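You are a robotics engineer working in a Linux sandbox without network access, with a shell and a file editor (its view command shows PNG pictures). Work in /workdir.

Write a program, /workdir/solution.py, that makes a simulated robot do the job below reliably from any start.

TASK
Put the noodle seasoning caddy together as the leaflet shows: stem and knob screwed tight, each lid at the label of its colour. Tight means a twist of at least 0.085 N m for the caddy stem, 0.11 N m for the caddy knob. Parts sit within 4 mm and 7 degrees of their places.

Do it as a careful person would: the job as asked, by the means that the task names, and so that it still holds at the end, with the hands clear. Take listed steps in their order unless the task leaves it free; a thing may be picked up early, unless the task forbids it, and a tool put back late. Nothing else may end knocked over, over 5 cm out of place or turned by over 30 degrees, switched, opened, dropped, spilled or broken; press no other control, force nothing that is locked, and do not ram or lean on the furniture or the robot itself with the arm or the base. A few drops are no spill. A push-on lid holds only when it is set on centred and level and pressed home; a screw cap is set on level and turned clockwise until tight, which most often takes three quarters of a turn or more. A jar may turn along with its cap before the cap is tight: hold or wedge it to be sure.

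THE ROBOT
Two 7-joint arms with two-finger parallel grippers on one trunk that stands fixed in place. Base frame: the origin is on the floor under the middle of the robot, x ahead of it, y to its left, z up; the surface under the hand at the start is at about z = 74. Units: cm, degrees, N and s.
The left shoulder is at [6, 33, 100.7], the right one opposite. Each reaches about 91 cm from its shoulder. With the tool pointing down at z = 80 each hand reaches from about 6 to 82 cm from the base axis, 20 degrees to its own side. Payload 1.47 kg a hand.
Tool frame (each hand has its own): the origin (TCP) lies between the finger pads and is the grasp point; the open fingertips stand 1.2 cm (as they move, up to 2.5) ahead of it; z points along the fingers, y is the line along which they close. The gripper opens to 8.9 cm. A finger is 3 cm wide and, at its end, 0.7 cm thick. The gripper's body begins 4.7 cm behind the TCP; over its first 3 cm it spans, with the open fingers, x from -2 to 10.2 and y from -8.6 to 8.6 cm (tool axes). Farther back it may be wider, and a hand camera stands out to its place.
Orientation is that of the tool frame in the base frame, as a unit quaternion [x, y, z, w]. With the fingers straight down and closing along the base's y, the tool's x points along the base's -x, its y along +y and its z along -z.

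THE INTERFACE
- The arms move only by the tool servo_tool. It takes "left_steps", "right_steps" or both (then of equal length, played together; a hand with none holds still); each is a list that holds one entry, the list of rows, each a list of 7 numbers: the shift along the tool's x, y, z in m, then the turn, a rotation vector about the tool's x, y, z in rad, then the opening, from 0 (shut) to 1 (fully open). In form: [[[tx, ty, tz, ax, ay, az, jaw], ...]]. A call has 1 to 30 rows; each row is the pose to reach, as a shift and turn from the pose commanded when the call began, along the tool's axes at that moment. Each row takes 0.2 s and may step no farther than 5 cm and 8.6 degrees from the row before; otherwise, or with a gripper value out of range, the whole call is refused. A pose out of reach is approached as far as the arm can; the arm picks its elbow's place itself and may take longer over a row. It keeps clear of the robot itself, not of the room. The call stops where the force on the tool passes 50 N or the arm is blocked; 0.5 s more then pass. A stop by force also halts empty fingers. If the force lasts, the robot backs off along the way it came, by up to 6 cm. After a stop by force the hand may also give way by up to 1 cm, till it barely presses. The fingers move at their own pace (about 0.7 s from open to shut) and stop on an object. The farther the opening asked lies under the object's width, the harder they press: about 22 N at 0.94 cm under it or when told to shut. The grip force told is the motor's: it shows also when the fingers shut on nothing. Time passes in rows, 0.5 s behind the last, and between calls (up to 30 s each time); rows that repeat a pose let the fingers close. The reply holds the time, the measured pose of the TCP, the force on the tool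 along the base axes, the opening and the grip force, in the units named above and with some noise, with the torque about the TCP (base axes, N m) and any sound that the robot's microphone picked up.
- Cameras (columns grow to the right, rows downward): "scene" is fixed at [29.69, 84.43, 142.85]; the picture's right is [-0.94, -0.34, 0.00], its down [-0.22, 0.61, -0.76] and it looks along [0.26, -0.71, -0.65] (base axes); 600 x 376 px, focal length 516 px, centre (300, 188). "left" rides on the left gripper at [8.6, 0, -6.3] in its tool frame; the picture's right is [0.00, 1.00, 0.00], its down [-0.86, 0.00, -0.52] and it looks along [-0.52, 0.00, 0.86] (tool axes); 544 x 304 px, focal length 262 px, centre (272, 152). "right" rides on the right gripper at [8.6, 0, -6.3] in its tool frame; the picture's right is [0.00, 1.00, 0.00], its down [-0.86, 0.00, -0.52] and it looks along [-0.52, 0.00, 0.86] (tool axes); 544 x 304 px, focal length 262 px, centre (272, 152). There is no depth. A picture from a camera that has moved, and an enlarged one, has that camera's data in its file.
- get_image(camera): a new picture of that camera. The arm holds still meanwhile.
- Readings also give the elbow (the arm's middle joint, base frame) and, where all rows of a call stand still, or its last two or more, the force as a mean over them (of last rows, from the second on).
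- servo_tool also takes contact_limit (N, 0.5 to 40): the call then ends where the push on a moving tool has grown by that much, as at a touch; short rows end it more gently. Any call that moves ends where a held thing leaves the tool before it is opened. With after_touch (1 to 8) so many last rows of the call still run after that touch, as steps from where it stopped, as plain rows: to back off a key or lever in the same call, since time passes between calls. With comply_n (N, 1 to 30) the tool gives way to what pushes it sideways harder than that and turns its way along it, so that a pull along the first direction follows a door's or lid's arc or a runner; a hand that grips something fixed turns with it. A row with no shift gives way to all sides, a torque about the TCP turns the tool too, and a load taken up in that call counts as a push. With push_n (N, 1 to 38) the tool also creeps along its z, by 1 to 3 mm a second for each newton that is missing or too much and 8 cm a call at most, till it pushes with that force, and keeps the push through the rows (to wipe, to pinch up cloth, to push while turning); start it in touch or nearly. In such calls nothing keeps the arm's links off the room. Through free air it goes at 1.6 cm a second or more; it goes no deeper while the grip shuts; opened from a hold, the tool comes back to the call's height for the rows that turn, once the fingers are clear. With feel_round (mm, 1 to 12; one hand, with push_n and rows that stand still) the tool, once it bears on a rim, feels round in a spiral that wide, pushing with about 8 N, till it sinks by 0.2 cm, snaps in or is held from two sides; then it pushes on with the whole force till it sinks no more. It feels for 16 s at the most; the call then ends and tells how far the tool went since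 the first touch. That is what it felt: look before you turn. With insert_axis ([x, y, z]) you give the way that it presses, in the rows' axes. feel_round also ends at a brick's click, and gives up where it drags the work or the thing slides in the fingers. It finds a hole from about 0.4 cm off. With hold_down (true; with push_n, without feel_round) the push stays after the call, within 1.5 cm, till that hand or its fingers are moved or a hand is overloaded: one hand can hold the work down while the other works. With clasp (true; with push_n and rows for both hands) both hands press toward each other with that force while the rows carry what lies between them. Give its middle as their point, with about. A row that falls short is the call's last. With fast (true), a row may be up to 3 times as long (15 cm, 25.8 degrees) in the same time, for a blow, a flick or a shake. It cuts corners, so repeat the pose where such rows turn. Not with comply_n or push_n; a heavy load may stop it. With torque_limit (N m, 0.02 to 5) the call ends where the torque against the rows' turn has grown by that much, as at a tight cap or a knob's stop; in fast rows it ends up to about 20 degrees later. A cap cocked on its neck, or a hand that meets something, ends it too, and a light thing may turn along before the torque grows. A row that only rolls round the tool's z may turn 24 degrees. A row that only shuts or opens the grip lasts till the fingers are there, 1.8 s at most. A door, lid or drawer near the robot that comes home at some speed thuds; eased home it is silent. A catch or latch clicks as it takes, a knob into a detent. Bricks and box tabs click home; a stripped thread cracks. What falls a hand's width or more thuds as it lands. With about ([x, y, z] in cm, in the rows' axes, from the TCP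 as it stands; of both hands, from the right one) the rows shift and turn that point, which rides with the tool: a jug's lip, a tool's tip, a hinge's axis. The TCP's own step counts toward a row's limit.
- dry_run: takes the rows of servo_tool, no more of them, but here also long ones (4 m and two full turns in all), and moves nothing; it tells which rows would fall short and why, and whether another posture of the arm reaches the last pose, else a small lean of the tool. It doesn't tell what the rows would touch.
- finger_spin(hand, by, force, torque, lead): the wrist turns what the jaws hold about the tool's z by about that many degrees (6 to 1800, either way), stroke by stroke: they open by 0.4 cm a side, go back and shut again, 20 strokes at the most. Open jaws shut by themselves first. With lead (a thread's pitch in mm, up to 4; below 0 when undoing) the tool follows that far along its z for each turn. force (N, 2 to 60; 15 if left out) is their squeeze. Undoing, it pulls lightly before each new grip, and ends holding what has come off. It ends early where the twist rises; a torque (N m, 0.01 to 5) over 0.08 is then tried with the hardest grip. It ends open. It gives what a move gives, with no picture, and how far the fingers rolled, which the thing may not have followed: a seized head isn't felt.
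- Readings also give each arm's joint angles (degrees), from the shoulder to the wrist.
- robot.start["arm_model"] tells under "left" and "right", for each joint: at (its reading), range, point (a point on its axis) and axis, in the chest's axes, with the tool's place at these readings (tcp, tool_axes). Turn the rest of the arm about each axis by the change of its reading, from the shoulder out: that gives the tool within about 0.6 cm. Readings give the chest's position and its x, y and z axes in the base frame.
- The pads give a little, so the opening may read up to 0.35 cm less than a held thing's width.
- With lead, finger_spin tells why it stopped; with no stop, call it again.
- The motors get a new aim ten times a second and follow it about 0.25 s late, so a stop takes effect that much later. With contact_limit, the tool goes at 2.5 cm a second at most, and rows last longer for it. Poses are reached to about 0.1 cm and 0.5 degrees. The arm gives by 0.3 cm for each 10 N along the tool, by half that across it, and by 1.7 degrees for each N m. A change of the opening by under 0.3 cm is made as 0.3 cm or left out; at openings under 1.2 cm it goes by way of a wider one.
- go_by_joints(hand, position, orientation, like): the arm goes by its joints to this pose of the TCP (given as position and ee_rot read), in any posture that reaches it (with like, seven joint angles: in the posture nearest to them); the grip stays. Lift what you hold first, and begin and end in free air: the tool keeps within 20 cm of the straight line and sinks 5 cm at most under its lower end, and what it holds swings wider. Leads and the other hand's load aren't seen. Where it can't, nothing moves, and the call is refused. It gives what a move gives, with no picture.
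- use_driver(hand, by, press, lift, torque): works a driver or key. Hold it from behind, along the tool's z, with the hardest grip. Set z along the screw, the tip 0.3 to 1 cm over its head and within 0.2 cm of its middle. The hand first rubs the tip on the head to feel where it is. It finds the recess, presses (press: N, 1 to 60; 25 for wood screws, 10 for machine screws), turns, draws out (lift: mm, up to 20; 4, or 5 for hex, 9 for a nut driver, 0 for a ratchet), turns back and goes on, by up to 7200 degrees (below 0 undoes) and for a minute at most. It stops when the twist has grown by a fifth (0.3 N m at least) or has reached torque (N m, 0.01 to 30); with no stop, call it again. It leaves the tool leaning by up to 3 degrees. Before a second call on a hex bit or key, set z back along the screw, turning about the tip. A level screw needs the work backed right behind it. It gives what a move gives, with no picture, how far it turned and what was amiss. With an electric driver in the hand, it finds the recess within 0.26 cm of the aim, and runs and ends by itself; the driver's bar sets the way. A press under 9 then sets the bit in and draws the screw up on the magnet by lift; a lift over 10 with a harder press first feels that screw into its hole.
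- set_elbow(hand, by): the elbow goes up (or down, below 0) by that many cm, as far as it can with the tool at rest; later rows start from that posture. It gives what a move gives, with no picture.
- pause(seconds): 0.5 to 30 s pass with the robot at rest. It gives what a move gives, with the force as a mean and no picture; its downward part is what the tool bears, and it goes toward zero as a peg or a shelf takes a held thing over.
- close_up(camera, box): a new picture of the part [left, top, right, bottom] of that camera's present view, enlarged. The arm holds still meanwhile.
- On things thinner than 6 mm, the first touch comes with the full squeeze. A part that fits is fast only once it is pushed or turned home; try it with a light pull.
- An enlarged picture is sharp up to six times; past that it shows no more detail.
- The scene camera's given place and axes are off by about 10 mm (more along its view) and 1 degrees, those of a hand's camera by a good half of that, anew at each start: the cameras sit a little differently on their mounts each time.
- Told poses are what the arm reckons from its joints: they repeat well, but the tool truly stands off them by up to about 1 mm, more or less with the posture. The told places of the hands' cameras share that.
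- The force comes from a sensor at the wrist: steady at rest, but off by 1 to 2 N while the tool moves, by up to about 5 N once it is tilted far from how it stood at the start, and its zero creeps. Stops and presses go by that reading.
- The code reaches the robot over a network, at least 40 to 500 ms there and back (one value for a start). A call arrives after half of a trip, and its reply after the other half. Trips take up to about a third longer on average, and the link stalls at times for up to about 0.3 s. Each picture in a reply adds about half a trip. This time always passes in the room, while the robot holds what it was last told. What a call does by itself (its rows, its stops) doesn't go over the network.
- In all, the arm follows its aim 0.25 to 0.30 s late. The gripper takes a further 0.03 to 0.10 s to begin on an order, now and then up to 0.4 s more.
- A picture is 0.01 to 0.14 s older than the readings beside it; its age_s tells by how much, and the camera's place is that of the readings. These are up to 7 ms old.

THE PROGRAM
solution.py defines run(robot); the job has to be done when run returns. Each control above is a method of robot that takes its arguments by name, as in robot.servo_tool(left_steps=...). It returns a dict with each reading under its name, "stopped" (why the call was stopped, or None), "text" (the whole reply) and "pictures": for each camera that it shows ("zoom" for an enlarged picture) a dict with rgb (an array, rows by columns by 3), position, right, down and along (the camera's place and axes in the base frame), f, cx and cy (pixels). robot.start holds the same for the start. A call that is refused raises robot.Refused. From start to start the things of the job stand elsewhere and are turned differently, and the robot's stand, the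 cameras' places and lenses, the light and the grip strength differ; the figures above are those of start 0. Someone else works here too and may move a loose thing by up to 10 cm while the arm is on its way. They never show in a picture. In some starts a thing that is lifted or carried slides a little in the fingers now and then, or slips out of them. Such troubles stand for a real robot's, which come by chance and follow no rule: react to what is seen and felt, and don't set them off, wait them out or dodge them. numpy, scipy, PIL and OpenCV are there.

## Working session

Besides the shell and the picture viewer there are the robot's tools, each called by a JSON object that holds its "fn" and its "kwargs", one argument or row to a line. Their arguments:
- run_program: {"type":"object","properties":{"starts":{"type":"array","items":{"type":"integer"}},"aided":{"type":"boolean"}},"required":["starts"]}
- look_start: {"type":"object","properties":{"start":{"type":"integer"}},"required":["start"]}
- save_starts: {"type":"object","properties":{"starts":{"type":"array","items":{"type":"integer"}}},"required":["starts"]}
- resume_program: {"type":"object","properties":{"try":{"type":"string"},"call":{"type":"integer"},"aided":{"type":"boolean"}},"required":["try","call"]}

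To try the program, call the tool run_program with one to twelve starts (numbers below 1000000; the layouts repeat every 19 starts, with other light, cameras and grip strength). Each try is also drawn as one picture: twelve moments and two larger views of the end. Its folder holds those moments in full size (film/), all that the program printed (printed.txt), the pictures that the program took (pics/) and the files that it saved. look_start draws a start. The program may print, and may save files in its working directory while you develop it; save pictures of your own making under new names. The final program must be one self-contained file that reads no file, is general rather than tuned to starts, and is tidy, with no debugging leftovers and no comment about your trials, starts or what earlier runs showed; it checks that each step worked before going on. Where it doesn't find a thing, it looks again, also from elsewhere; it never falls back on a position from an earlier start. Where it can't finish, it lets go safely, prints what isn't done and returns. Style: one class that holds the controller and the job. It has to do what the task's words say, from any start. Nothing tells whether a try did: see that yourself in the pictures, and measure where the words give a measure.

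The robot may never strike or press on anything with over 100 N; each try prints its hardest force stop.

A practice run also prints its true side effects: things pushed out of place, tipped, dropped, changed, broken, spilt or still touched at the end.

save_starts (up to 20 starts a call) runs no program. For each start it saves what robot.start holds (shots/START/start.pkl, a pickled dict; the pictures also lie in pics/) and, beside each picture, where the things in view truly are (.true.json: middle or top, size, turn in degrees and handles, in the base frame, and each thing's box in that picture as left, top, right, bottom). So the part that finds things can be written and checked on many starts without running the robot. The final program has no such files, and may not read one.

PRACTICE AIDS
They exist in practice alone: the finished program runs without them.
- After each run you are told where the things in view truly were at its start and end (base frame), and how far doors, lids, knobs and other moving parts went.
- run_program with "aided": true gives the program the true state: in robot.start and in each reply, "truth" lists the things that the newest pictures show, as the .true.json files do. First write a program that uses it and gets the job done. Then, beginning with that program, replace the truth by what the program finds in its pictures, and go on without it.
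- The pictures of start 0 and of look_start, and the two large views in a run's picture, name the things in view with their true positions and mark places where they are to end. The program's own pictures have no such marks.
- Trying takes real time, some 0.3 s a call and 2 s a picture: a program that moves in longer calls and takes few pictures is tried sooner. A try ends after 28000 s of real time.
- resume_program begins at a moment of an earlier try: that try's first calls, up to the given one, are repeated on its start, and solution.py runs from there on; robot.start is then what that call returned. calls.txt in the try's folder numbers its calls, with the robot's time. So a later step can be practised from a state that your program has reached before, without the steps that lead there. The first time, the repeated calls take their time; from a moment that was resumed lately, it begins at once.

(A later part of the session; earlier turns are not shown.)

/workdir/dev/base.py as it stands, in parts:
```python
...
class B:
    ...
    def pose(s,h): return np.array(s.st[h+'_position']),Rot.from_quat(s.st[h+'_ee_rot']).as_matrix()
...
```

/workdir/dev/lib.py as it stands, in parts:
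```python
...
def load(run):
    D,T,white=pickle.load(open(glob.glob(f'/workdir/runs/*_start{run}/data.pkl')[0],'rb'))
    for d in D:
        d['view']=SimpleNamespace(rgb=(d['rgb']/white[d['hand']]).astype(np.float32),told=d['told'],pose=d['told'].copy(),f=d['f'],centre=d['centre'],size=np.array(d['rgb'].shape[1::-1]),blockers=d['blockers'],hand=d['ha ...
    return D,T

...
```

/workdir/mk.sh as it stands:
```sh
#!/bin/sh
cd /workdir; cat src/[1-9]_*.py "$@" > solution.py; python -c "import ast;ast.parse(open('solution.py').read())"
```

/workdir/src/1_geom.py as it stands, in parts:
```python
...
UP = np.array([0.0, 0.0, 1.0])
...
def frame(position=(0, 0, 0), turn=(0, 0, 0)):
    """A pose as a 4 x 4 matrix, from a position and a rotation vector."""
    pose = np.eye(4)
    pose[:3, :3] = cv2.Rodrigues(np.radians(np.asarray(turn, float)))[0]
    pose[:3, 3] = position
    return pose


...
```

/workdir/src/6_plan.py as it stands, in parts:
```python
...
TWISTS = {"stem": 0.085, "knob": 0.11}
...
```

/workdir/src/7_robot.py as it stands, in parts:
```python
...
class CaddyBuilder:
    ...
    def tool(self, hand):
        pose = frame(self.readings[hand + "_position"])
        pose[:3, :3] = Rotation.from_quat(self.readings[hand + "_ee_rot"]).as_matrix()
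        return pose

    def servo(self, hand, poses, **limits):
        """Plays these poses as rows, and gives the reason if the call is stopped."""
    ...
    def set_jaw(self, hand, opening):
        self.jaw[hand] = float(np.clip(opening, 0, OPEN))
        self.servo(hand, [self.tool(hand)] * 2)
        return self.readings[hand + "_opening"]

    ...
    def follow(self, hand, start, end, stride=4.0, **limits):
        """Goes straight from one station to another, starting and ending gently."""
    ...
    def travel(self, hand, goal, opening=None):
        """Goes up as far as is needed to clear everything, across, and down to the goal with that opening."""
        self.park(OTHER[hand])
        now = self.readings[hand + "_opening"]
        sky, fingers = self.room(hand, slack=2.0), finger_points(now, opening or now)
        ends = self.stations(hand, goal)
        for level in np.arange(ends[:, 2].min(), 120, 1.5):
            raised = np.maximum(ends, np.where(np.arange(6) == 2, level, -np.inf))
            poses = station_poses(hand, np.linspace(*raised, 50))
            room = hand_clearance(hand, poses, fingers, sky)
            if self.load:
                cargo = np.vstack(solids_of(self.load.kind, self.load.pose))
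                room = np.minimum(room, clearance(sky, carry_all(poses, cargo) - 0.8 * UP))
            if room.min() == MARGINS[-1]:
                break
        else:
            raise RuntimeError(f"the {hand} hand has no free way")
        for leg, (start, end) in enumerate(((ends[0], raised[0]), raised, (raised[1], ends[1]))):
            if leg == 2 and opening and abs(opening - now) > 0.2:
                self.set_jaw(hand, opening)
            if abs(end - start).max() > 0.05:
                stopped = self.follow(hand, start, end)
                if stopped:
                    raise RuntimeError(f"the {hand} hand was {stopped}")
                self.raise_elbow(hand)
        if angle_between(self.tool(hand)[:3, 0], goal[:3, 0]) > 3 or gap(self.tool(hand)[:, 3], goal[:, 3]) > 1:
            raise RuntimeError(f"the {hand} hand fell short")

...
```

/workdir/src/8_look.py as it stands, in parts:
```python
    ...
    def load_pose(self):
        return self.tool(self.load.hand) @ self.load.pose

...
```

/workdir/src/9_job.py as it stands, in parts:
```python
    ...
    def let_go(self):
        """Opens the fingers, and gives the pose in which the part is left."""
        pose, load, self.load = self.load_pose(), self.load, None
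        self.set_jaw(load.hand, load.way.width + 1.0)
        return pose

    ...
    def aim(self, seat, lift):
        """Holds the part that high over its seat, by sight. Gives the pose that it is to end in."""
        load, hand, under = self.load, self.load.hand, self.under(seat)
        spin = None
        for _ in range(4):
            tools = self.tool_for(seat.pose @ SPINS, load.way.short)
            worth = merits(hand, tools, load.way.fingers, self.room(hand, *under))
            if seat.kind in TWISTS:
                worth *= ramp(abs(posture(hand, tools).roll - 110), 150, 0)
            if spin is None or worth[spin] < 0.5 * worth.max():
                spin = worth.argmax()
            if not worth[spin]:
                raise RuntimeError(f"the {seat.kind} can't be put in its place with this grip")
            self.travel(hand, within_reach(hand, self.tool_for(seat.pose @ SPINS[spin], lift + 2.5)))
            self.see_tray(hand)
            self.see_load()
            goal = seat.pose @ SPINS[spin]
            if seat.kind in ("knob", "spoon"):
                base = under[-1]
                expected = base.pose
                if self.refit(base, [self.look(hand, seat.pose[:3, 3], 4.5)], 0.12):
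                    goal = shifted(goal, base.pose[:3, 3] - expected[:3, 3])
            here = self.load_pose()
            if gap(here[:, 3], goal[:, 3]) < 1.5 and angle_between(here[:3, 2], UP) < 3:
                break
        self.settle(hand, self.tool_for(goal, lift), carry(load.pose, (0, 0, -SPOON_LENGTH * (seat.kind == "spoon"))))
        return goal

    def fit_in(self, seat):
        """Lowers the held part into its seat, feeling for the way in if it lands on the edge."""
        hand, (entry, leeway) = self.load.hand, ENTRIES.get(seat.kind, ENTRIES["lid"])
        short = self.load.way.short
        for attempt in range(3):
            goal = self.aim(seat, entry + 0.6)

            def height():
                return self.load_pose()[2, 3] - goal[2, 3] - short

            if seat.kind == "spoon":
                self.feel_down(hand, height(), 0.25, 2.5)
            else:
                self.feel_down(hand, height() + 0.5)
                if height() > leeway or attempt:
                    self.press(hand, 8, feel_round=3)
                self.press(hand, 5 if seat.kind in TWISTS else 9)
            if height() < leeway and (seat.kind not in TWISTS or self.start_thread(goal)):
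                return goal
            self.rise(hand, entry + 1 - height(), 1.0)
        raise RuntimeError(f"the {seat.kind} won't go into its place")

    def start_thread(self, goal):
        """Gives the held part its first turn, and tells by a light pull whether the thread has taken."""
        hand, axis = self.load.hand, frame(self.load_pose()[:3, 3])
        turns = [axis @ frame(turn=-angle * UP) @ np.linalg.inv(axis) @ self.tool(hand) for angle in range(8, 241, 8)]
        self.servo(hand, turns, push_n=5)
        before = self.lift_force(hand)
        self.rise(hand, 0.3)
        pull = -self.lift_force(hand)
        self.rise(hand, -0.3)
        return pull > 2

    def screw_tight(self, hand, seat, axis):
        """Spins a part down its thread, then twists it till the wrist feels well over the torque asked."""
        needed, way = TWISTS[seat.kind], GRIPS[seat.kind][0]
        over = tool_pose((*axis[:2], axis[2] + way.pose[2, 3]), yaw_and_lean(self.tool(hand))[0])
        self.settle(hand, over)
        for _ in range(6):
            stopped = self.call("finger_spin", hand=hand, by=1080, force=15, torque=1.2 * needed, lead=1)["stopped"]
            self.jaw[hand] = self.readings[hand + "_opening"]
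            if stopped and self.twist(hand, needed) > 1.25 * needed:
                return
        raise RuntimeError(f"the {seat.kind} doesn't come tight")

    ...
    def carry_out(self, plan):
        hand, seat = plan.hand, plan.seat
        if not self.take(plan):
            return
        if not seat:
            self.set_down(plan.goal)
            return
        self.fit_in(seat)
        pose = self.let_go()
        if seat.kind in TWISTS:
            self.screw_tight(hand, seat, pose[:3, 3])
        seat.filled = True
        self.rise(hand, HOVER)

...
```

View /workdir/runs/013_start2/film.png

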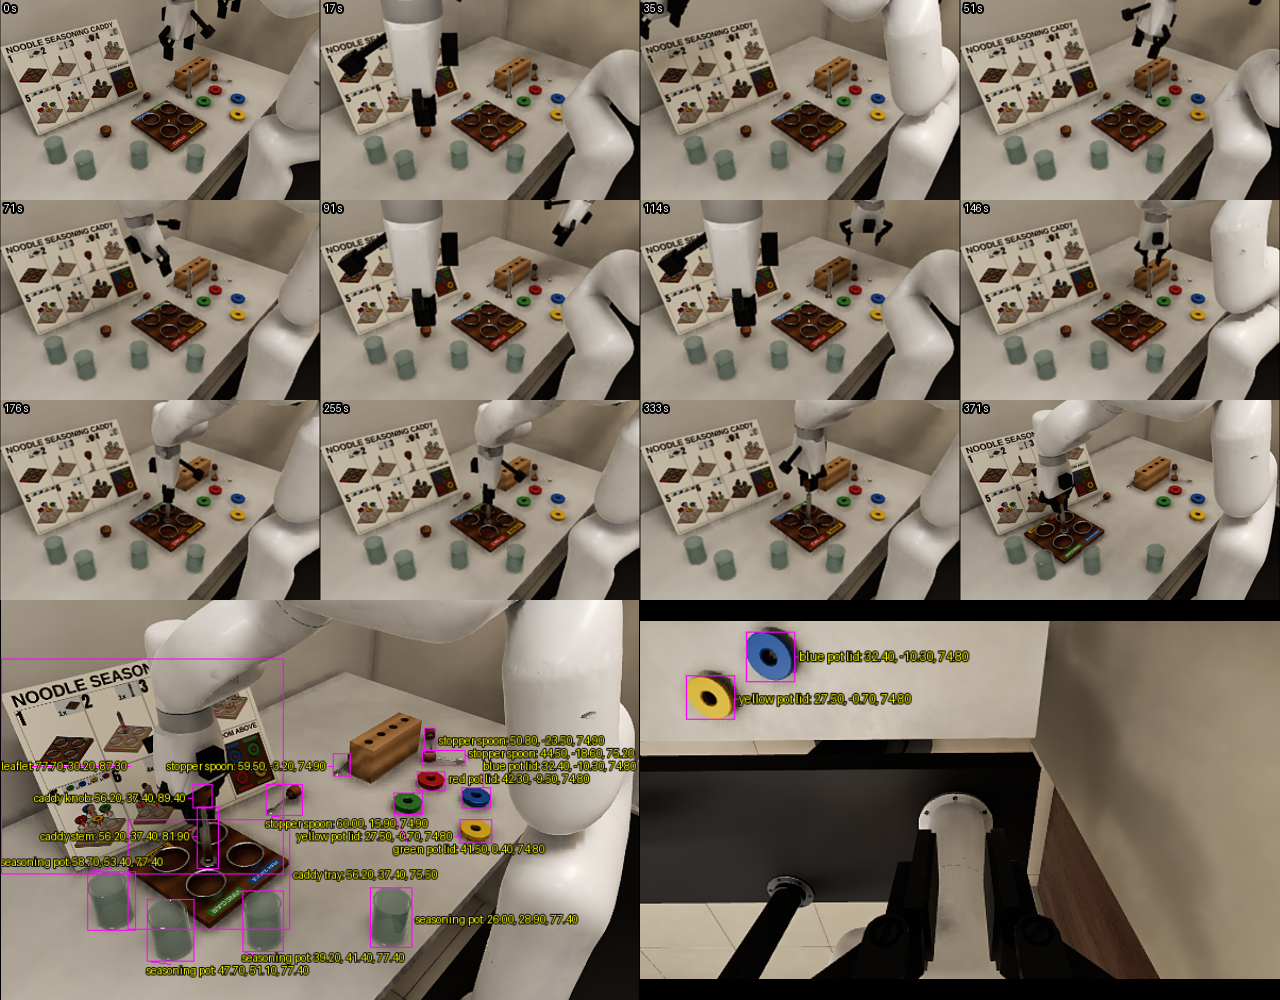

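```bash
cd /workdir && python - <<'E'
import re
p='src/9_job.py';s=open(p).read()
s=s.replace('''            if height() < leeway and (seat.kind not in TWISTS or self.start_thread(goal)):
                return goal''','''            if height() < leeway:
                return goal''')
a=s.index('    def start_thread');b=s.index('    def screw_tight')
s=s[:a]+'''    def start_thread(self):
        """Gives the held part its first turn. From then on it is fast to the tray, and no load any more."""
        hand, pose, self.load = self.load.hand, self.load_pose(), None
        axis = frame(pose[:3, 3])
        turns = [axis @ frame(turn=-angle * UP) @ np.linalg.inv(axis) @ self.tool(hand) for angle in range(8, 241, 8)]
        self.servo(hand, turns, push_n=5)
        self.set_jaw(hand, self.readings[hand + "_opening"] + 1.0)
        return pose

'''+s[b:]
s=s.replace('''        pose = self.let_go()
        if seat.kind in TWISTS:
            self.screw_tight(hand, seat, pose[:3, 3])
''','''        if seat.kind in TWISTS:
            self.screw_tight(hand, seat, self.start_thread()[:3, 3])
        else:
            self.let_go()
''')
open(p,'w').write(s)
p='src/7_robot.py';s=open(p).read()
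s=s.replace('''                stopped = self.follow(hand, start, end)
''','''                stopped = self.follow(hand, start, end, 1.0 if leg == 2 and end[2] < 100 else 4.0)
''')
open(p,'w').write(s)
E
./mk.sh dev/shim.py dev/full.py && python -c "import solution"
```

```text
(no output)
```

{"fn": "run_program", "kwargs": {
  "starts": [0,2,4,7],
  "aided": true
}}

```text
start 0: the program ran to its end; ended at 913 s after 334 calls; force stops 0; side effects: none; picture: runs/014_start0/film.png
truly, at the start (base frame, cm): caddy tray middle [52.8, 23.7, 75.5], turned -165.0 degrees; seasoning pot middle [63.8, 40.7, 77.4], turned -61.0 degrees; red pot lid middle [57.6, -9.2, 74.8], turned 119.0 degrees; stopper spoon middle [72.8, 13.1, 74.9], turned 19.0 degrees; seasoning pot middle [72.6, 50.1, 77.4], turned -77.0 degrees; yellow pot lid middle [45.2, 4.9, 74.8], turned 140.0 degrees; stopper spoon middle [44.3, -2.2, 74.9], turned -6.0 degrees; seasoning pot middle [42.4, 40.8, 77.4], turned 139.0 degrees; blue pot lid middle [46.4, -18.7, 74.8], turned 74.0 degrees; stopper spoon middle [72.2, 19.6, 74.9], turned -90.0 degrees; seasoning pot middle [54.7, 43.1, 77.4], turned 101.0 degrees; green pot lid middle [55.5, 5.7, 74.8], turned 82.0 degrees; stopper spoon middle [76.8, -7.9, 74.9], turned -6.0 degrees; caddy stem middle [68.3, 7.3, 80.3], turned -99.0 degrees; caddy knob middle [71.6, 33.6, 75.7], turned -127.0 degrees; spoon block middle [69.5, -10.5, 77.9], turned -90.0 degrees
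truly, at the end (base frame, cm): caddy tray middle [52.6, 24.2, 75.5], turned -174.0 degrees; seasoning pot middle [63.9, 40.8, 77.4], turned -60.0 degrees; red pot lid middle [57.6, -9.2, 74.8], turned 119.0 degrees; stopper spoon middle [72.8, 13.1, 74.9], turned 19.0 degrees; seasoning pot middle [56.5, 28.9, 79.0], turned 52.0 degrees; yellow pot lid middle [45.2, 4.9, 74.8], turned 140.0 degrees; stopper spoon middle [44.3, -2.2, 74.9], turned -6.0 degrees; seasoning pot middle [57.3, 20.3, 79.0], turned 113.0 degrees; blue pot lid middle [46.4, -18.7, 74.8], turned 74.0 degrees; stopper spoon middle [72.2, 19.6, 74.9], turned -90.0 degrees; seasoning pot middle [58.8, 39.2, 76.7], turned 17.0 degrees; green pot lid middle [55.5, 5.7, 74.8], turned 82.0 degrees; stopper spoon middle [76.8, -7.9, 74.9], turned -6.0 degrees; caddy stem middle [52.6, 24.2, 81.9], turned 7.0 degrees; caddy knob middle [52.6, 24.2, 88.9], turned -51.0 degrees
Setback: the stem has left the fingers
Setback: the fingers missed the knob
Setback: the pot has left the fingers
Setback: the pot has been moved
Setback: the pot has been moved
Setback: the pot has been moved
Not done: ['pot', 'pot', 'green', 'yellow', 'blue', 'red', 'spoon', 'spoon', 'spoon', 'spoon']

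start 2: the program ran to its end; ended at 1884 s after 836 calls; force stops 0; side effects: none; picture: runs/014_start2/film.png
truly, at the start (base frame, cm): caddy tray middle [43.4, 19.4, 75.5], turned -94.0 degrees; seasoning pot middle [39.0, 38.5, 77.4], turned -133.0 degrees; red pot lid middle [42.3, -9.5, 74.8], turned 97.0 degrees; stopper spoon middle [60.0, 15.9, 74.9], turned 1.0 degrees; seasoning pot middle [26.0, 28.9, 77.4], turned -84.0 degrees; yellow pot lid middle [27.5, -0.7, 74.8], turned 170.0 degrees; stopper spoon middle [50.8, -23.5, 74.9], turned 37.0 degrees; seasoning pot middle [47.7, 51.1, 77.4], turned 165.0 degrees; blue pot lid middle [32.4, -10.3, 74.8], turned -30.0 degrees; stopper spoon middle [59.5, -3.2, 74.9], turned 4.0 degrees; seasoning pot middle [58.7, 53.4, 77.4], turned -133.0 degrees; green pot lid middle [41.5, 0.4, 74.8], turned -13.0 degrees; stopper spoon middle [44.5, -18.6, 75.2], turned -65.0 degrees; caddy stem middle [48.4, 0.6, 80.3], turned -98.0 degrees; caddy knob middle [55.6, 37.2, 75.7], turned 167.0 degrees; spoon block middle [54.5, -10.5, 77.9], turned -90.0 degrees
truly, at the end (base frame, cm): caddy tray middle [43.7, 19.1, 75.5], turned -99.0 degrees; seasoning pot middle [38.7, 15.5, 79.0], turned 66.0 degrees; red pot lid middle [40.2, 24.0, 82.5], turned 156.0 degrees; stopper spoon middle [47.3, 14.0, 80.8], turned -119.0 degrees; seasoning pot middle [47.3, 14.1, 79.0], turned -103.0 degrees; yellow pot lid middle [38.9, 15.5, 82.5], turned 90.0 degrees; stopper spoon middle [50.8, -24.0, 74.9], turned 39.0 degrees; seasoning pot middle [40.2, 24.0, 79.0], turned -90.0 degrees; blue pot lid middle [48.7, 22.6, 82.5], turned 60.0 degrees; seasoning pot middle [48.7, 22.6, 79.0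], turned -119.0 degrees; green pot lid middle [47.3, 14.0, 82.5], turned -13.0 degrees; stopper spoon middle [44.5, -18.6, 75.2], turned -65.0 degrees; caddy stem middle [43.7, 19.1, 81.9], turned 23.0 degrees; caddy knob middle [43.7, 19.1, 88.9], turned -115.0 degrees
Setback: the fingers missed the pot
Setback: the tray isn't where it was
Setback: the tray isn't where it was
Setback: the tray isn't where it was
Setback: the tray isn't where it was
Setback: the tray isn't where it was
Not done: ['spoon', 'spoon', 'spoon']

start 4: the program ran to its end; ended at 1935 s after 1009 calls; force stops 0; side effects: none; picture: runs/014_start4/film.png
truly, at the start (base frame, cm): caddy tray middle [48.7, 18.6, 75.5], turned -92.0 degrees; seasoning pot middle [44.0, 34.6, 77.4], turned 115.0 degrees; red pot lid middle [54.6, -19.6, 74.8], turned -11.0 degrees; stopper spoon middle [39.3, -19.1, 74.9], turned -101.0 degrees; seasoning pot middle [66.8, 35.1, 77.4], turned 103.0 degrees; yellow pot lid middle [43.9, -0.8, 74.8], turned -145.0 degrees; stopper spoon middle [62.5, 8.5, 74.9], turned -139.0 degrees; seasoning pot middle [56.0, 36.9, 77.4], turned 69.0 degrees; blue pot lid middle [43.7, -11.1, 74.8], turned -104.0 degrees; stopper spoon middle [69.4, 13.1, 74.9], turned -64.0 degrees; seasoning pot middle [60.2, 50.7, 77.4], turned -12.0 degrees; green pot lid middle [52.3, -10.9, 74.8], turned 21.0 degrees; stopper spoon middle [33.7, -13.0, 74.8], turned 88.0 degrees; caddy stem middle [64.1, 1.1, 80.3], turned -52.0 degrees; caddy knob middle [70.9, 23.5, 75.7], turned 69.0 degrees; spoon block middle [64.5, -15.5, 77.9], turned -90.0 degrees
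truly, at the end (base frame, cm): caddy tray middle [49.5, 19.6, 75.5], turned -103.0 degrees; seasoning pot middle [44.4, 16.3, 79.0], turned -28.0 degrees; red pot lid middle [46.4, 24.6, 82.5], turned -34.0 degrees; stopper spoon middle [52.8, 14.4, 80.8], turned -114.0 degrees; seasoning pot middle [46.4, 24.7, 79.0], turned 172.0 degrees; yellow pot lid middle [44.3, 16.2, 82.5], turned 112.0 degrees; stopper spoon middle [62.5, 8.5, 74.9], turned -139.0 degrees; seasoning pot middle [54.8, 22.7, 79.0], turned 78.0 degrees; blue pot lid middle [54.8, 22.8, 82.5], turned -48.0 degrees; stopper spoon middle [71.7, 11.2, 74.9], turned 1.0 degrees; seasoning pot middle [52.9, 14.3, 79.0], turned -57.0 degrees; stopper spoon middle [54.8, 22.8, 80.8], turned -82.0 degrees; caddy stem middle [49.5, 19.6, 81.9], turned 65.0 degrees
Setback: the tray isn't where it was
Setback: the tray isn't where it was
Setback: the tray isn't where it was
Setback: the tray isn't where it was
Setback: the tray isn't where it was
Setback: the tray isn't where it was
Not done: ['spoon', 'spoon']

start 7: the program ran to its end; ended at 400 s after 217 calls; force stops 0; side effects: none; picture: runs/014_start7/film.png
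truly, at the start (base frame, cm): caddy tray middle [48.0, 10.0, 75.5], turned -90.0 degrees; seasoning pot middle [31.9, 5.8, 77.4], turned -134.0 degrees; red pot lid middle [44.0, -12.7, 74.8], turned -92.0 degrees; stopper spoon middle [64.4, 17.0, 74.9], turned 32.0 degrees; seasoning pot middle [32.8, 22.3, 77.4], turned 38.0 degrees; yellow pot lid middle [31.6, -9.1, 74.8], turned -84.0 degrees; stopper spoon middle [28.0, -16.4, 74.9], turned -157.0 degrees; seasoning pot middle [46.0, 28.3, 77.4], turned -136.0 degrees; blue pot lid middle [40.1, -23.1, 74.8], turned -105.0 degrees; stopper spoon middle [62.5, 2.4, 74.9], turned -54.0 degrees; seasoning pot middle [47.0, 39.5, 77.4], turned -78.0 degrees; green pot lid middle [49.0, -5.0, 74.8], turned -90.0 degrees; stopper spoon middle [50.0, -7.2, 75.8], turned 13.0 degrees; caddy stem middle [56.6, -7.2, 80.3], turned -115.0 degrees; caddy knob middle [61.0, 37.6, 75.7], turned -154.0 degrees; spoon block middle [59.5, -20.5, 77.9], turned -90.0 degrees
truly, at the end (base frame, cm): caddy tray middle [48.0, 10.0, 75.5], turned -90.0 degrees; seasoning pot middle [31.9, 5.8, 77.4], turned -134.0 degrees; red pot lid middle [44.0, -12.7, 74.8], turned -92.0 degrees; stopper spoon middle [64.4, 17.0, 74.9], turned 32.0 degrees; seasoning pot middle [32.8, 22.3, 77.4], turned 38.0 degrees; yellow pot lid middle [31.6, -9.1, 74.8], turned -84.0 degrees; stopper spoon middle [28.0, -16.4, 74.9], turned -157.0 degrees; seasoning pot middle [46.0, 28.3, 77.4], turned -136.0 degrees; blue pot lid middle [40.1, -23.1, 74.8], turned -105.0 degrees; stopper spoon middle [62.5, 2.4, 74.9], turned -54.0 degrees; seasoning pot middle [47.0, 39.5, 77.4], turned -78.0 degrees; green pot lid middle [49.0, -5.0, 74.8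], turned -90.0 degrees; stopper spoon middle [50.0, -7.2, 75.8], turned 13.0 degrees; caddy stem middle [56.6, -7.2, 80.3], turned -115.0 degrees; caddy knob middle [61.0, 37.6, 75.7], turned -154.0 degrees
Setback: the stem isn't where it was
Setback: the stem isn't where it was
Setback: the stem isn't where it was
Setback: the stem isn't where it was
Setback: no grip reaches the stem
Setback: the stem isn't where it was
Not done: ['stem', 'knob', 'pot', 'pot', 'pot', 'pot', 'green', 'yellow', 'blue', 'red', 'spoon', 'spoon', 'spoon', 'spoon']
```

```bash
cd /workdir; cat runs/014_start2/log.txt | grep -v "set_elbow\|changed by as much" | cut -c1-200 | head -150
```

```text
[39] recognise [0, 7] missing [] tray(44,19) leaflet(69,31) block(55,-11) red(43,-10) yellow(28,-0) green(42,0) blue(33,-10) pot(48,51) pot(59,53) pot(39,38) pot(26,29) knob(56,37) stem(49,0) spoon(60
[77] mount left [-0.29  0.43  0.28] [ 0.49 -0.04  0.35]
[119] mount right [ 0.01  0.34 -1.19] [-0.23 -0.15  0.54]
[119] recognise [0, 7] missing [] tray(43,20) leaflet(68,32) block(55,-10) red(42,-9) yellow(27,-0) green(41,1) blue(32,-10) pot(26,29) pot(48,51) pot(39,39) pot(59,53) knob(56,37) stem(48,1) spoon(60
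[119] PLAN stem [48.35  0.72] left SEAT [43.36 19.61] worth 1.00 w 1.6 open 3.8 z 85.1 yaw -40 lean [0. 0.] call 57
[142]   refit stem [23] True 0.82 [48.49  0.48 74.  ] axis [0. 0. 1.] err [ 0.09 -0.12 -0.05]
[160]   refit tray [24] True 0.97 [43.33 19.46 74.  ] axis [0. 0. 1.] err [-0.07  0.06  0.  ]
[160]   load 25 0.85 d [-0.22  0.08 -0.07] tilt 2.1 w 1.55 err [-0.04  0.2   0.04]
[168]   down True [43.42 19.44 76.16] [-0.8, 0.8, -0.1]
[170]   press (5,) {} [43.42 19.44 76.16] [-0.9, -0.2, 3.0]
[251]   spin 1080.0 [43.53 19.44 86.87]
[294]   call finger_spin the twist at the wrist rose to the torque asked for []
[294]   spin 458.0 [43.49 19.52 86.68]
[300]   twist 0.2 [43.5  19.53 86.68]
[302] PLAN knob [55.68 37.25] left SEAT [43.33 19.46] worth 0.93 w 3.6 open 5.8 z 77.5 yaw 0 lean [0. 0.] call 92
[306]   refit knob [27] True 0.45 [55.75 37.23 74.  ] axis [0. 0. 1.] err [0.15 0.03 0.  ]
[323]   refit tray [28] True 0.98 [43.55 19.52 74.  ] axis [0. 0. 1.] err [-0.05  0.02  0.  ]
[323]   load 29 1.00 d [-0.19  0.08  0.27] tilt 1.4 w 3.53 err [-0.03 -0.14 -0.28]
[323]   refit stem [30] True 0.58 [43.57 19.6  75.6 ] axis [0. 0. 1.] err [-0.03  0.1  -0.05]
[330]   down True [43.58 19.48 87.48] [-0.4, -0.8, -0.4]
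[332]   press (5,) {} [43.56 19.48 87.48] [-1.2, -1.0, 5.2]
[407]   spin 920.0 [43.53 19.42 90.76]
[469]   spin 900.0 [43.4  19.46 90.44]
[493]   call finger_spin the twist at the wrist rose to the torque asked for []
[493]   spin 85.0 [43.4  19.45 90.42]
[502]   twist 0.36 [43.41 19.44 90.42]
[503] PLAN pot [39.03 38.6 ] left SEAT [47.5 14.9] worth 0.79 w 5.4 open 7.6 z 80.1 yaw 10 lean [-26.  -5.] call 125
[511]   refit pot [32] True 0.47 [39.32 38.46 74.  ] axis [0. 0. 1.] err [ 0.32 -0.04  0.  ]
[524] PRINT Setback: the fingers missed the pot
[561] recognise [33, 40] missing [] tray(43,20) leaflet(68,32) block(55,-10) red(42,-9) yellow(27,-1) green(41,1) blue(32,-10) pot(34,41) pot(26,29) pot(48,51) pot(59,53) spoon(60,14) spoon(52,-25) sp
[561] PLAN pot [26.   29.01] left SEAT [47.13 14.78] worth 0.79 w 5.4 open 7.6 z 80.1 yaw -10 lean [-26.   5.] call 158
[572]   refit pot [42] True 0.44 [26.15 28.84 74.  ] axis [0. 0. 1.] err [ 0.15 -0.06  0.  ]
[592]   refit tray [43] True 0.91 [43.42 19.49 74.  ] axis [0. 0. 1.] err [-0.08 -0.01  0.  ]
[592]   load 44 0.77 d [-0.2  -0.05  0.41] tilt 0.7 w 5.36 err [-0.15  0.11 -0.25]
[599]   down True [47.09 14.66 76.43] [0.2, 1.8, 0.3]
[602]   call servo_tool stopped in row 5 (left hand): it sank and bears again, or is held from two sides; the commanded pose is now the measured one []
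[602]   press (8,) {'feel_round': 3} [47.1  14.73 75.3 ] [0.0, 1.4, 1.2]
[604]   press (9,) {} [47.1  14.72 75.29] [0.8, 1.4, 10.0]
[608] PLAN pot [58.79 53.39] left SEAT [48.27 23.15] worth 0.79 w 5.4 open 7.6 z 80.1 yaw 20 lean [-24.  -9.] call 179
[617]   refit pot [46] True 0.51 [59.08 53.46 74.  ] axis [0. 0. 1.] err [0.38 0.06 0.  ]
[636]   refit tray [47] True 0.88 [43.5  19.44 74.  ] axis [0. 0. 1.] err [-0.    0.04  0.  ]
[636]   load 48 0.74 d [-0.4  -0.02  0.49] tilt 1.0 w 5.36 err [-0.13 -0.05 -0.28]
[643]   down True [48.39 23.1  76.53] [0.4, 0.3, 0.1]
[648]   call servo_tool stopped in row 5 (left hand): it sank and bears again, or is held from two sides; the commanded pose is now the measured one []
[648]   press (8,) {'feel_round': 3} [48.3  23.07 75.35] [0.4, 0.7, 0.9]
[650]   press (9,) {} [48.36 23.06 75.34] [-0.6, 3.0, 8.6]
[653] PLAN pot [33.57 41.4 ] left SEAT [38.66 15.75] worth 0.75 w 5.4 open 7.6 z 80.1 yaw 20 lean [-24.  -9.] call 201
[662]   refit pot [50] True 0.44 [33.77 41.32 74.  ] axis [0. 0. 1.] err [0.27 0.02 0.  ]
[688]   refit tray [51] True 0.85 [43.54 19.5  74.  ] axis [0. 0. 1.] err [-0.06 -0.    0.  ]
[688]   load 52 0.79 d [-0.45  0.08  0.38] tilt 0.9 w 5.36 err [ 0.03  0.18 -0.2 ]
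[695]   down True [38.71 15.86 76.58] [0.9, 1.0, -0.9]
[714]   press (8,) {'feel_round': 3} [38.81 15.61 75.42] [-0.2, 4.9, 6.2]
[716]   press (9,) {} [38.8  15.61 75.41] [-1.5, 3.0, 8.0]
[720] PLAN pot [47.69 51.03] left SEAT [39.88 24.36] worth 0.57 w 5.4 open 7.6 z 80.1 yaw 20 lean [-24.  -9.] call 226
[734]   refit pot [54] True 0.46 [47.92 51.13 74.  ] axis [0. 0. 1.] err [0.22 0.03 0.  ]
[758]   refit tray [55] True 0.92 [43.62 19.05 74.  ] axis [0. 0. 1.] err [-0.08  0.05  0.  ]
[758]   load 56 0.81 d [-0.34  0.12  0.38] tilt 0.6 w 5.33 err [ 0.04 -0.08 -0.25]
[764]   down True [40.14 23.96 75.41] [0.7, -1.1, -1.1]
[766]   press (9,) {} [40.26 23.86 75.39] [-2.7, 1.0, 8.5]
[770] PLAN green [41.43  0.53] left SEAT [47.14 14.1 ] worth 0.93 w 5.5 open 7.7 z 77.0 yaw -50 lean [-5.  6.] call 248
[785]   refit green [58] True 0.59 [41.52  0.29 74.  ] axis [0. 0. 1.] err [ 0.02 -0.11  0.  ]
[803]   refit tray [59] True 0.98 [43.64 19.07 74.  ] axis [0. 0. 1.] err [-0.06 -0.03  0.  ]
[803]   load 60 0.83 d [-0.14  0.01  0.28] tilt 0.6 w 5.44 err [-0.07 -0.01 -0.23]
[811]   down True [47.14 14.1  81.44] [0.3, 0.5, 0.2]
[813]   press (9,) {} [47.19 14.02 81.43] [-1.5, 0.6, 8.5]
[816] PLAN blue [ 32.35 -10.08] left SEAT [48.6 22.6] worth 0.93 w 5.5 open 7.7 z 77.0 yaw -60 lean [-4.  7.] call 272
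[821]   refit blue [62] True 0.54 [ 32.47 -10.37  74.  ] axis [0. 0. 1.] err [ 0.07 -0.07  0.  ]
[842]   refit tray [63] True 0.99 [43.68 19.05 74.  ] axis [0. 0. 1.] err [-0.02 -0.05  0.  ]
[842]   load 64 0.83 d [-0.2   0.06  0.3 ] tilt 1.0 w 5.47 err [ 0.   -0.05 -0.27]
[850]   down True [48.65 22.59 81.4 ] [0.1, 0.7, 0.3]
[852]   press (9,) {} [48.71 22.59 81.37] [-1.5, 1.1, 8.8]
[855] PLAN red [42.25 -9.39] right SEAT [40.14 24.  ] worth 0.93 w 5.5 open 7.7 z 77.0 yaw 60 lean [-4. -7.] call 293
[868]   refit red [66] True 0.99 [42.33 -9.38 74.  ] axis [0. 0. 1.] err [0.03 0.12 0.  ]
[887]   refit tray [67] True 0.92 [43.62 19.16 74.  ] axis [0. 0. 1.] err [-0.08  0.06  0.  ]
[887]   load 68 0.79 d [-0.07  0.13 -0.05] tilt 1.3 w 5.44 err [-0.09  0.22  0.  ]
[895]   down True [40.15 24.22 81.76] [0.3, 0.2, -0.4]
[897]   press (9,) {} [40.17 24.24 81.74] [-1.6, -2.0, 9.7]
[901] PLAN yellow [27.35 -0.5 ] left SEAT [38.66 15.65] worth 0.88 w 5.5 open 7.7 z 77.0 yaw -60 lean [-4.  7.] call 315
[914]   refit yellow [70] True 0.62 [27.53 -0.7  74.  ] axis [0. 0. 1.] err [0.03 0.   0.  ]
[934]   refit tray [71] True 0.99 [43.63 19.11 74.  ] axis [0. 0. 1.] err [-0.07  0.01  0.  ]
[934]   load 72 0.84 d [-0.13 -0.05  0.22] tilt 0.6 w 5.4 err [-0.02  0.06 -0.23]
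[941]   down True [38.76 15.6  81.45] [-0.3, 0.4, 0.2]
[943]   press (9,) {} [38.88 15.54 81.43] [-2.1, 1.3, 8.2]
[961]   refit spoon [73, 74] True 0.79 [60.08 13.55 75.24] axis [ 0.01 -0.99  0.16] err [ 0.05  0.07 -0.05]
[979]   refit spoon [75, 76] True 0.75 [ 52.25 -25.34  75.24] axis [ 0.59 -0.79  0.15] err [-0.01  0.09 -0.02]
[989]   refit spoon [77, 78] True 0.72 [ 46.77 -17.45  75.24] axis [0.91 0.41 0.05] err [ 0.04  0.14 -0.08]
[1000]   refit spoon [79, 80] True 0.78 [59.69 -5.43 75.24] axis [ 0.06 -0.99  0.15] err [ 0.04  0.18 -0.02]
[1000] PLAN spoon [60.08 13.55] right SEAT [47.17 14.16] worth 0.79 w 2.5 open 4.3 z 77.3 yaw 91 lean [-0. 40.] call 360
[1012]   refit spoon [82] True 0.90 [60.02 13.7  75.24] axis [ 0.   -0.99  0.16] err [ 0.01  0.22 -0.05]
[1030]   refit tray [83] True 0.93 [43.71 19.12 74.  ] axis [0. 0. 1.] err [0.01 0.02 0.  ]
[1030]   load 84 0.86 d [-0.02 -0.01 -0.14] tilt 0.9 w 2.52 err [ 0.15  0.05 -0.06]
[1030]   refit green [85] True 0.97 [47.32 14.09 81.7 ] axis [0. 0. 1.] err [0.02 0.09 0.  ]
[1044]   down False [47.24 14.13 84.04] [-0.7, 0.3, 0.1]
[1047] PLAN spoon [ 52.25 -25.34] right SEAT [48.64 22.68] worth 0.48 w 2.5 open 3.4 z 77.5 yaw 125 lean [-25.  22.] call 382
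[1054]   refit spoon [87] True 0.81 [ 52.19 -25.33  75.24] axis [ 0.59 -0.79  0.15] err [-0.05  0.12 -0.02]
[1074]   refit tray [88] False 0.00 [43.71 19.12 74.  ] axis [0. 0. 1.] err [0.01 0.02 0.  ]
[1074] PRINT Setback: the tray isn't where it was
[1087]   load 89 0.71 d [ 0.15  0.04 -0.06] tilt 1.3 w 2.48 err [-0.03  0.21  0.13]
[1092]   down True [ 52.18 -25.31  75.36] [-0.7, 0.2, 0.1]
[1128] recognise [90, 97] missing ['tray'] tray(44,19) leaflet(68,32) block(55,-10) spoon(47,-17) spoon(60,-5) spoon(52,-25)
[1163] recognise [90, 97, 104] missing ['tray'] tray(44,19) leaflet(68,32) block(55,-10) spoon(47,-17) spoon(60,-5) spoon(52,-25)
[1198] recognise [90, 97, 104, 111] missing ['tray'] tray(44,19) leaflet(68,32) block(55,-10) spoon(47,-17) spoon(60,-5) spoon(52,-25)
[1214]   refit spoon [114, 115] True 0.73 [ 52.45 -25.26  75.24] axis [ 0.63 -0.76  0.15] err [-0.01  0.1  -0.03]
[1214] PLAN spoon [ 52.45 -25.26] right SEAT [48.64 22.68] worth 0.50 w 2.5 open 3.4 z 77.3 yaw 130 lean [-21.  25.] call 474
[1219]   refit spoon [117] True 0.82 [ 52.41 -25.28  75.24] axis [ 0.63 -0.76  0.15] err [-0.03  0.09 -0.03]
[1239]   refit tray [118] False 0.00 [43.71 19.12 74.  ] axis [0. 0. 1.] err [0.01 0.02 0.  ]
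[1239] PRINT Setback: the tray isn't where it was
[1252]   load 119 0.83 d [ 0.19  0.04 -0.09] tilt 0.9 w 2.45 err [-0.03  0.2   0.18]
[1256]   down True [ 52.4  -25.3   75.39] [-0.5, 0.1, -0.2]
[1295] recognise [120, 127] missing ['tray'] tray(44,19) leaflet(68,32) block(55,-10) spoon(47,-17) spoon(60,-5) spoon(52,-25)
[1332] recognise [120, 127, 134] missing ['tray'] tray(44,19) leaflet(68,32) block(55,-10) spoon(47,-17) spoon(60,-5) spoon(52,-25)
[1367] recognise [120, 127, 134, 141] missing ['tray'] tray(44,19) leaflet(68,32) block(55,-10) spoon(47,-17) spoon(60,-5) spoon(52,-25)
[1385]   refit spoon [144, 145] True 0.76 [ 52.51 -25.32  75.24] axis [ 0.64 -0.76  0.14] err [ 0.04  0.13 -0.01]
[1385] PLAN spoon [ 52.51 -25.32] right SEAT [48.64 22.68] worth 0.48 w 2.5 open 3.4 z 77.5 yaw 128 lean [-27.  20.] call 566
[1390]   refit spoon [147] True 0.91 [ 52.47 -25.31  75.24] axis [ 0.64 -0.76  0.14] err [ 0.01  0.14 -0.01]
[1409]   refit tray [148] False 0.00 [43.71 19.12 74.  ] axis [0. 0. 1.] err [0.01 0.02 0.  ]
[1409] PRINT Setback: the tray isn't where it was
[1422]   load 149 0.86 d [ 0.17  0.14 -0.05] tilt 1.9 w 2.48 err [0.01 0.2  0.1 ]
[1427]   down True [ 52.48 -25.34  75.35] [-0.6, -0.1, -0.6]
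[1466] recognise [150, 157] missing ['tray'] tray(44,19) leaflet(68,32) block(55,-10) spoon(47,-17) spoon(60,-5) spoon(52,-25)
[1501] recognise [150, 157, 164] missing ['tray'] tray(44,19) leaflet(68,32) block(55,-10) spoon(47,-17) spoon(60,-5) spoon(52,-25)
[1539] recognise [150, 157, 164, 171] missing ['tray'] tray(44,19) leaflet(68,32) block(55,-10) spoon(47,-17) spoon(60,-5) spoon(52,-25)
[1556]   refit spoon [174, 175] True 0.76 [ 52.47 -25.46  75.24] axis [ 0.64 -0.75  0.14] err [-0.    0.19  0.01]
[1556] PLAN spoon [ 52.47 -25.46] right SEAT [48.64 22.68] worth 0.48 w 2.5 open 3.4 z 77.5 yaw 128 lean [-27.  21.] call 657
[1561]   refit spoon [177] True 0.84 [ 52.45 -25.46  75.24] axis [ 0.64 -0.75  0.14] err [-0.03  0.19  0.01]
[1579]   refit tray [178] False 0.00 [43.71 19.12 74.  ] axis [0. 0. 1.] err [0.01 0.02 0.  ]
[1579] PRINT Setback: the tray isn't where it was
[1591]   load 179 0.85 d [ 0.17  0.14 -0.1 ] tilt 1.0 w 2.48 err [0.04 0.19 0.18]
[1596]   down True [ 52.39 -25.42  75.39] [-0.5, -0.1, -0.4]
[1634] recognise [180, 187] missing ['tray'] tray(44,19) leaflet(68,32) block(55,-10) spoon(47,-17) spoon(60,-5) spoon(52,-25)
[1670] recognise [180, 187, 194] missing ['tray'] tray(44,19) leaflet(68,32) block(55,-10) spoon(47,-17) spoon(60,-5) spoon(52,-25)
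[1708] recognise [180, 187, 194, 201] missing ['tray'] tray(44,19) leaflet(68,32) block(55,-10) spoon(47,-17) spoon(60,-5) spoon(52,-25)
[1726]   refit spoon [204, 205] True 0.78 [ 52.4  -25.58  75.24] axis [ 0.64 -0.75  0.14] err [0.02 0.17 0.01]
[1726] PLAN spoon [ 52.4  -25.58] right SEAT [48.64 22.68] worth 0.47 w 2.5 open 3.4 z 77.5 yaw 128 lean [-27.  21.] call 748
[1730]   refit spoon [207] True 0.87 [ 52.34 -25.6   75.24] axis [ 0.64 -0.75  0.14] err [-0.04  0.15  0.01]
[1751]   refit tray [208] False 0.00 [43.71 19.12 74.  ] axis [0. 0. 1.] err [0.01 0.02 0.  ]
[1751] PRINT Setback: the tray isn't where it was
[1764]   load 209 0.82 d [ 0.19  0.08 -0.11] tilt 0.9 w 2.48 err [-0.04  0.27  0.16]
[1769]   down True [ 52.34 -25.58  75.41] [-0.4, 0.0, -0.7]
[1806] recognise [210, 217] missing ['tray'] tray(44,19) leaflet(68,32) block(55,-10) spoon(47,-17) spoon(60,-5) spoon(52,-26)
[1840] recognise [210, 217, 224] missing ['tray'] tray(44,19) leaflet(68,32) block(55,-10) spoon(47,-17) spoon(60,-5) spoon(52,-26)
[1878] recognise [210, 217, 224, 231] missing ['tray'] tray(44,19) leaflet(68,32) block(55,-10) spoon(47,-17) spoon(60,-5) spoon(52,-26)
[1884] PRINT Not done: ['spoon', 'spoon', 'spoon']
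[1884] min right elbow y -41.31 pictures 234
```

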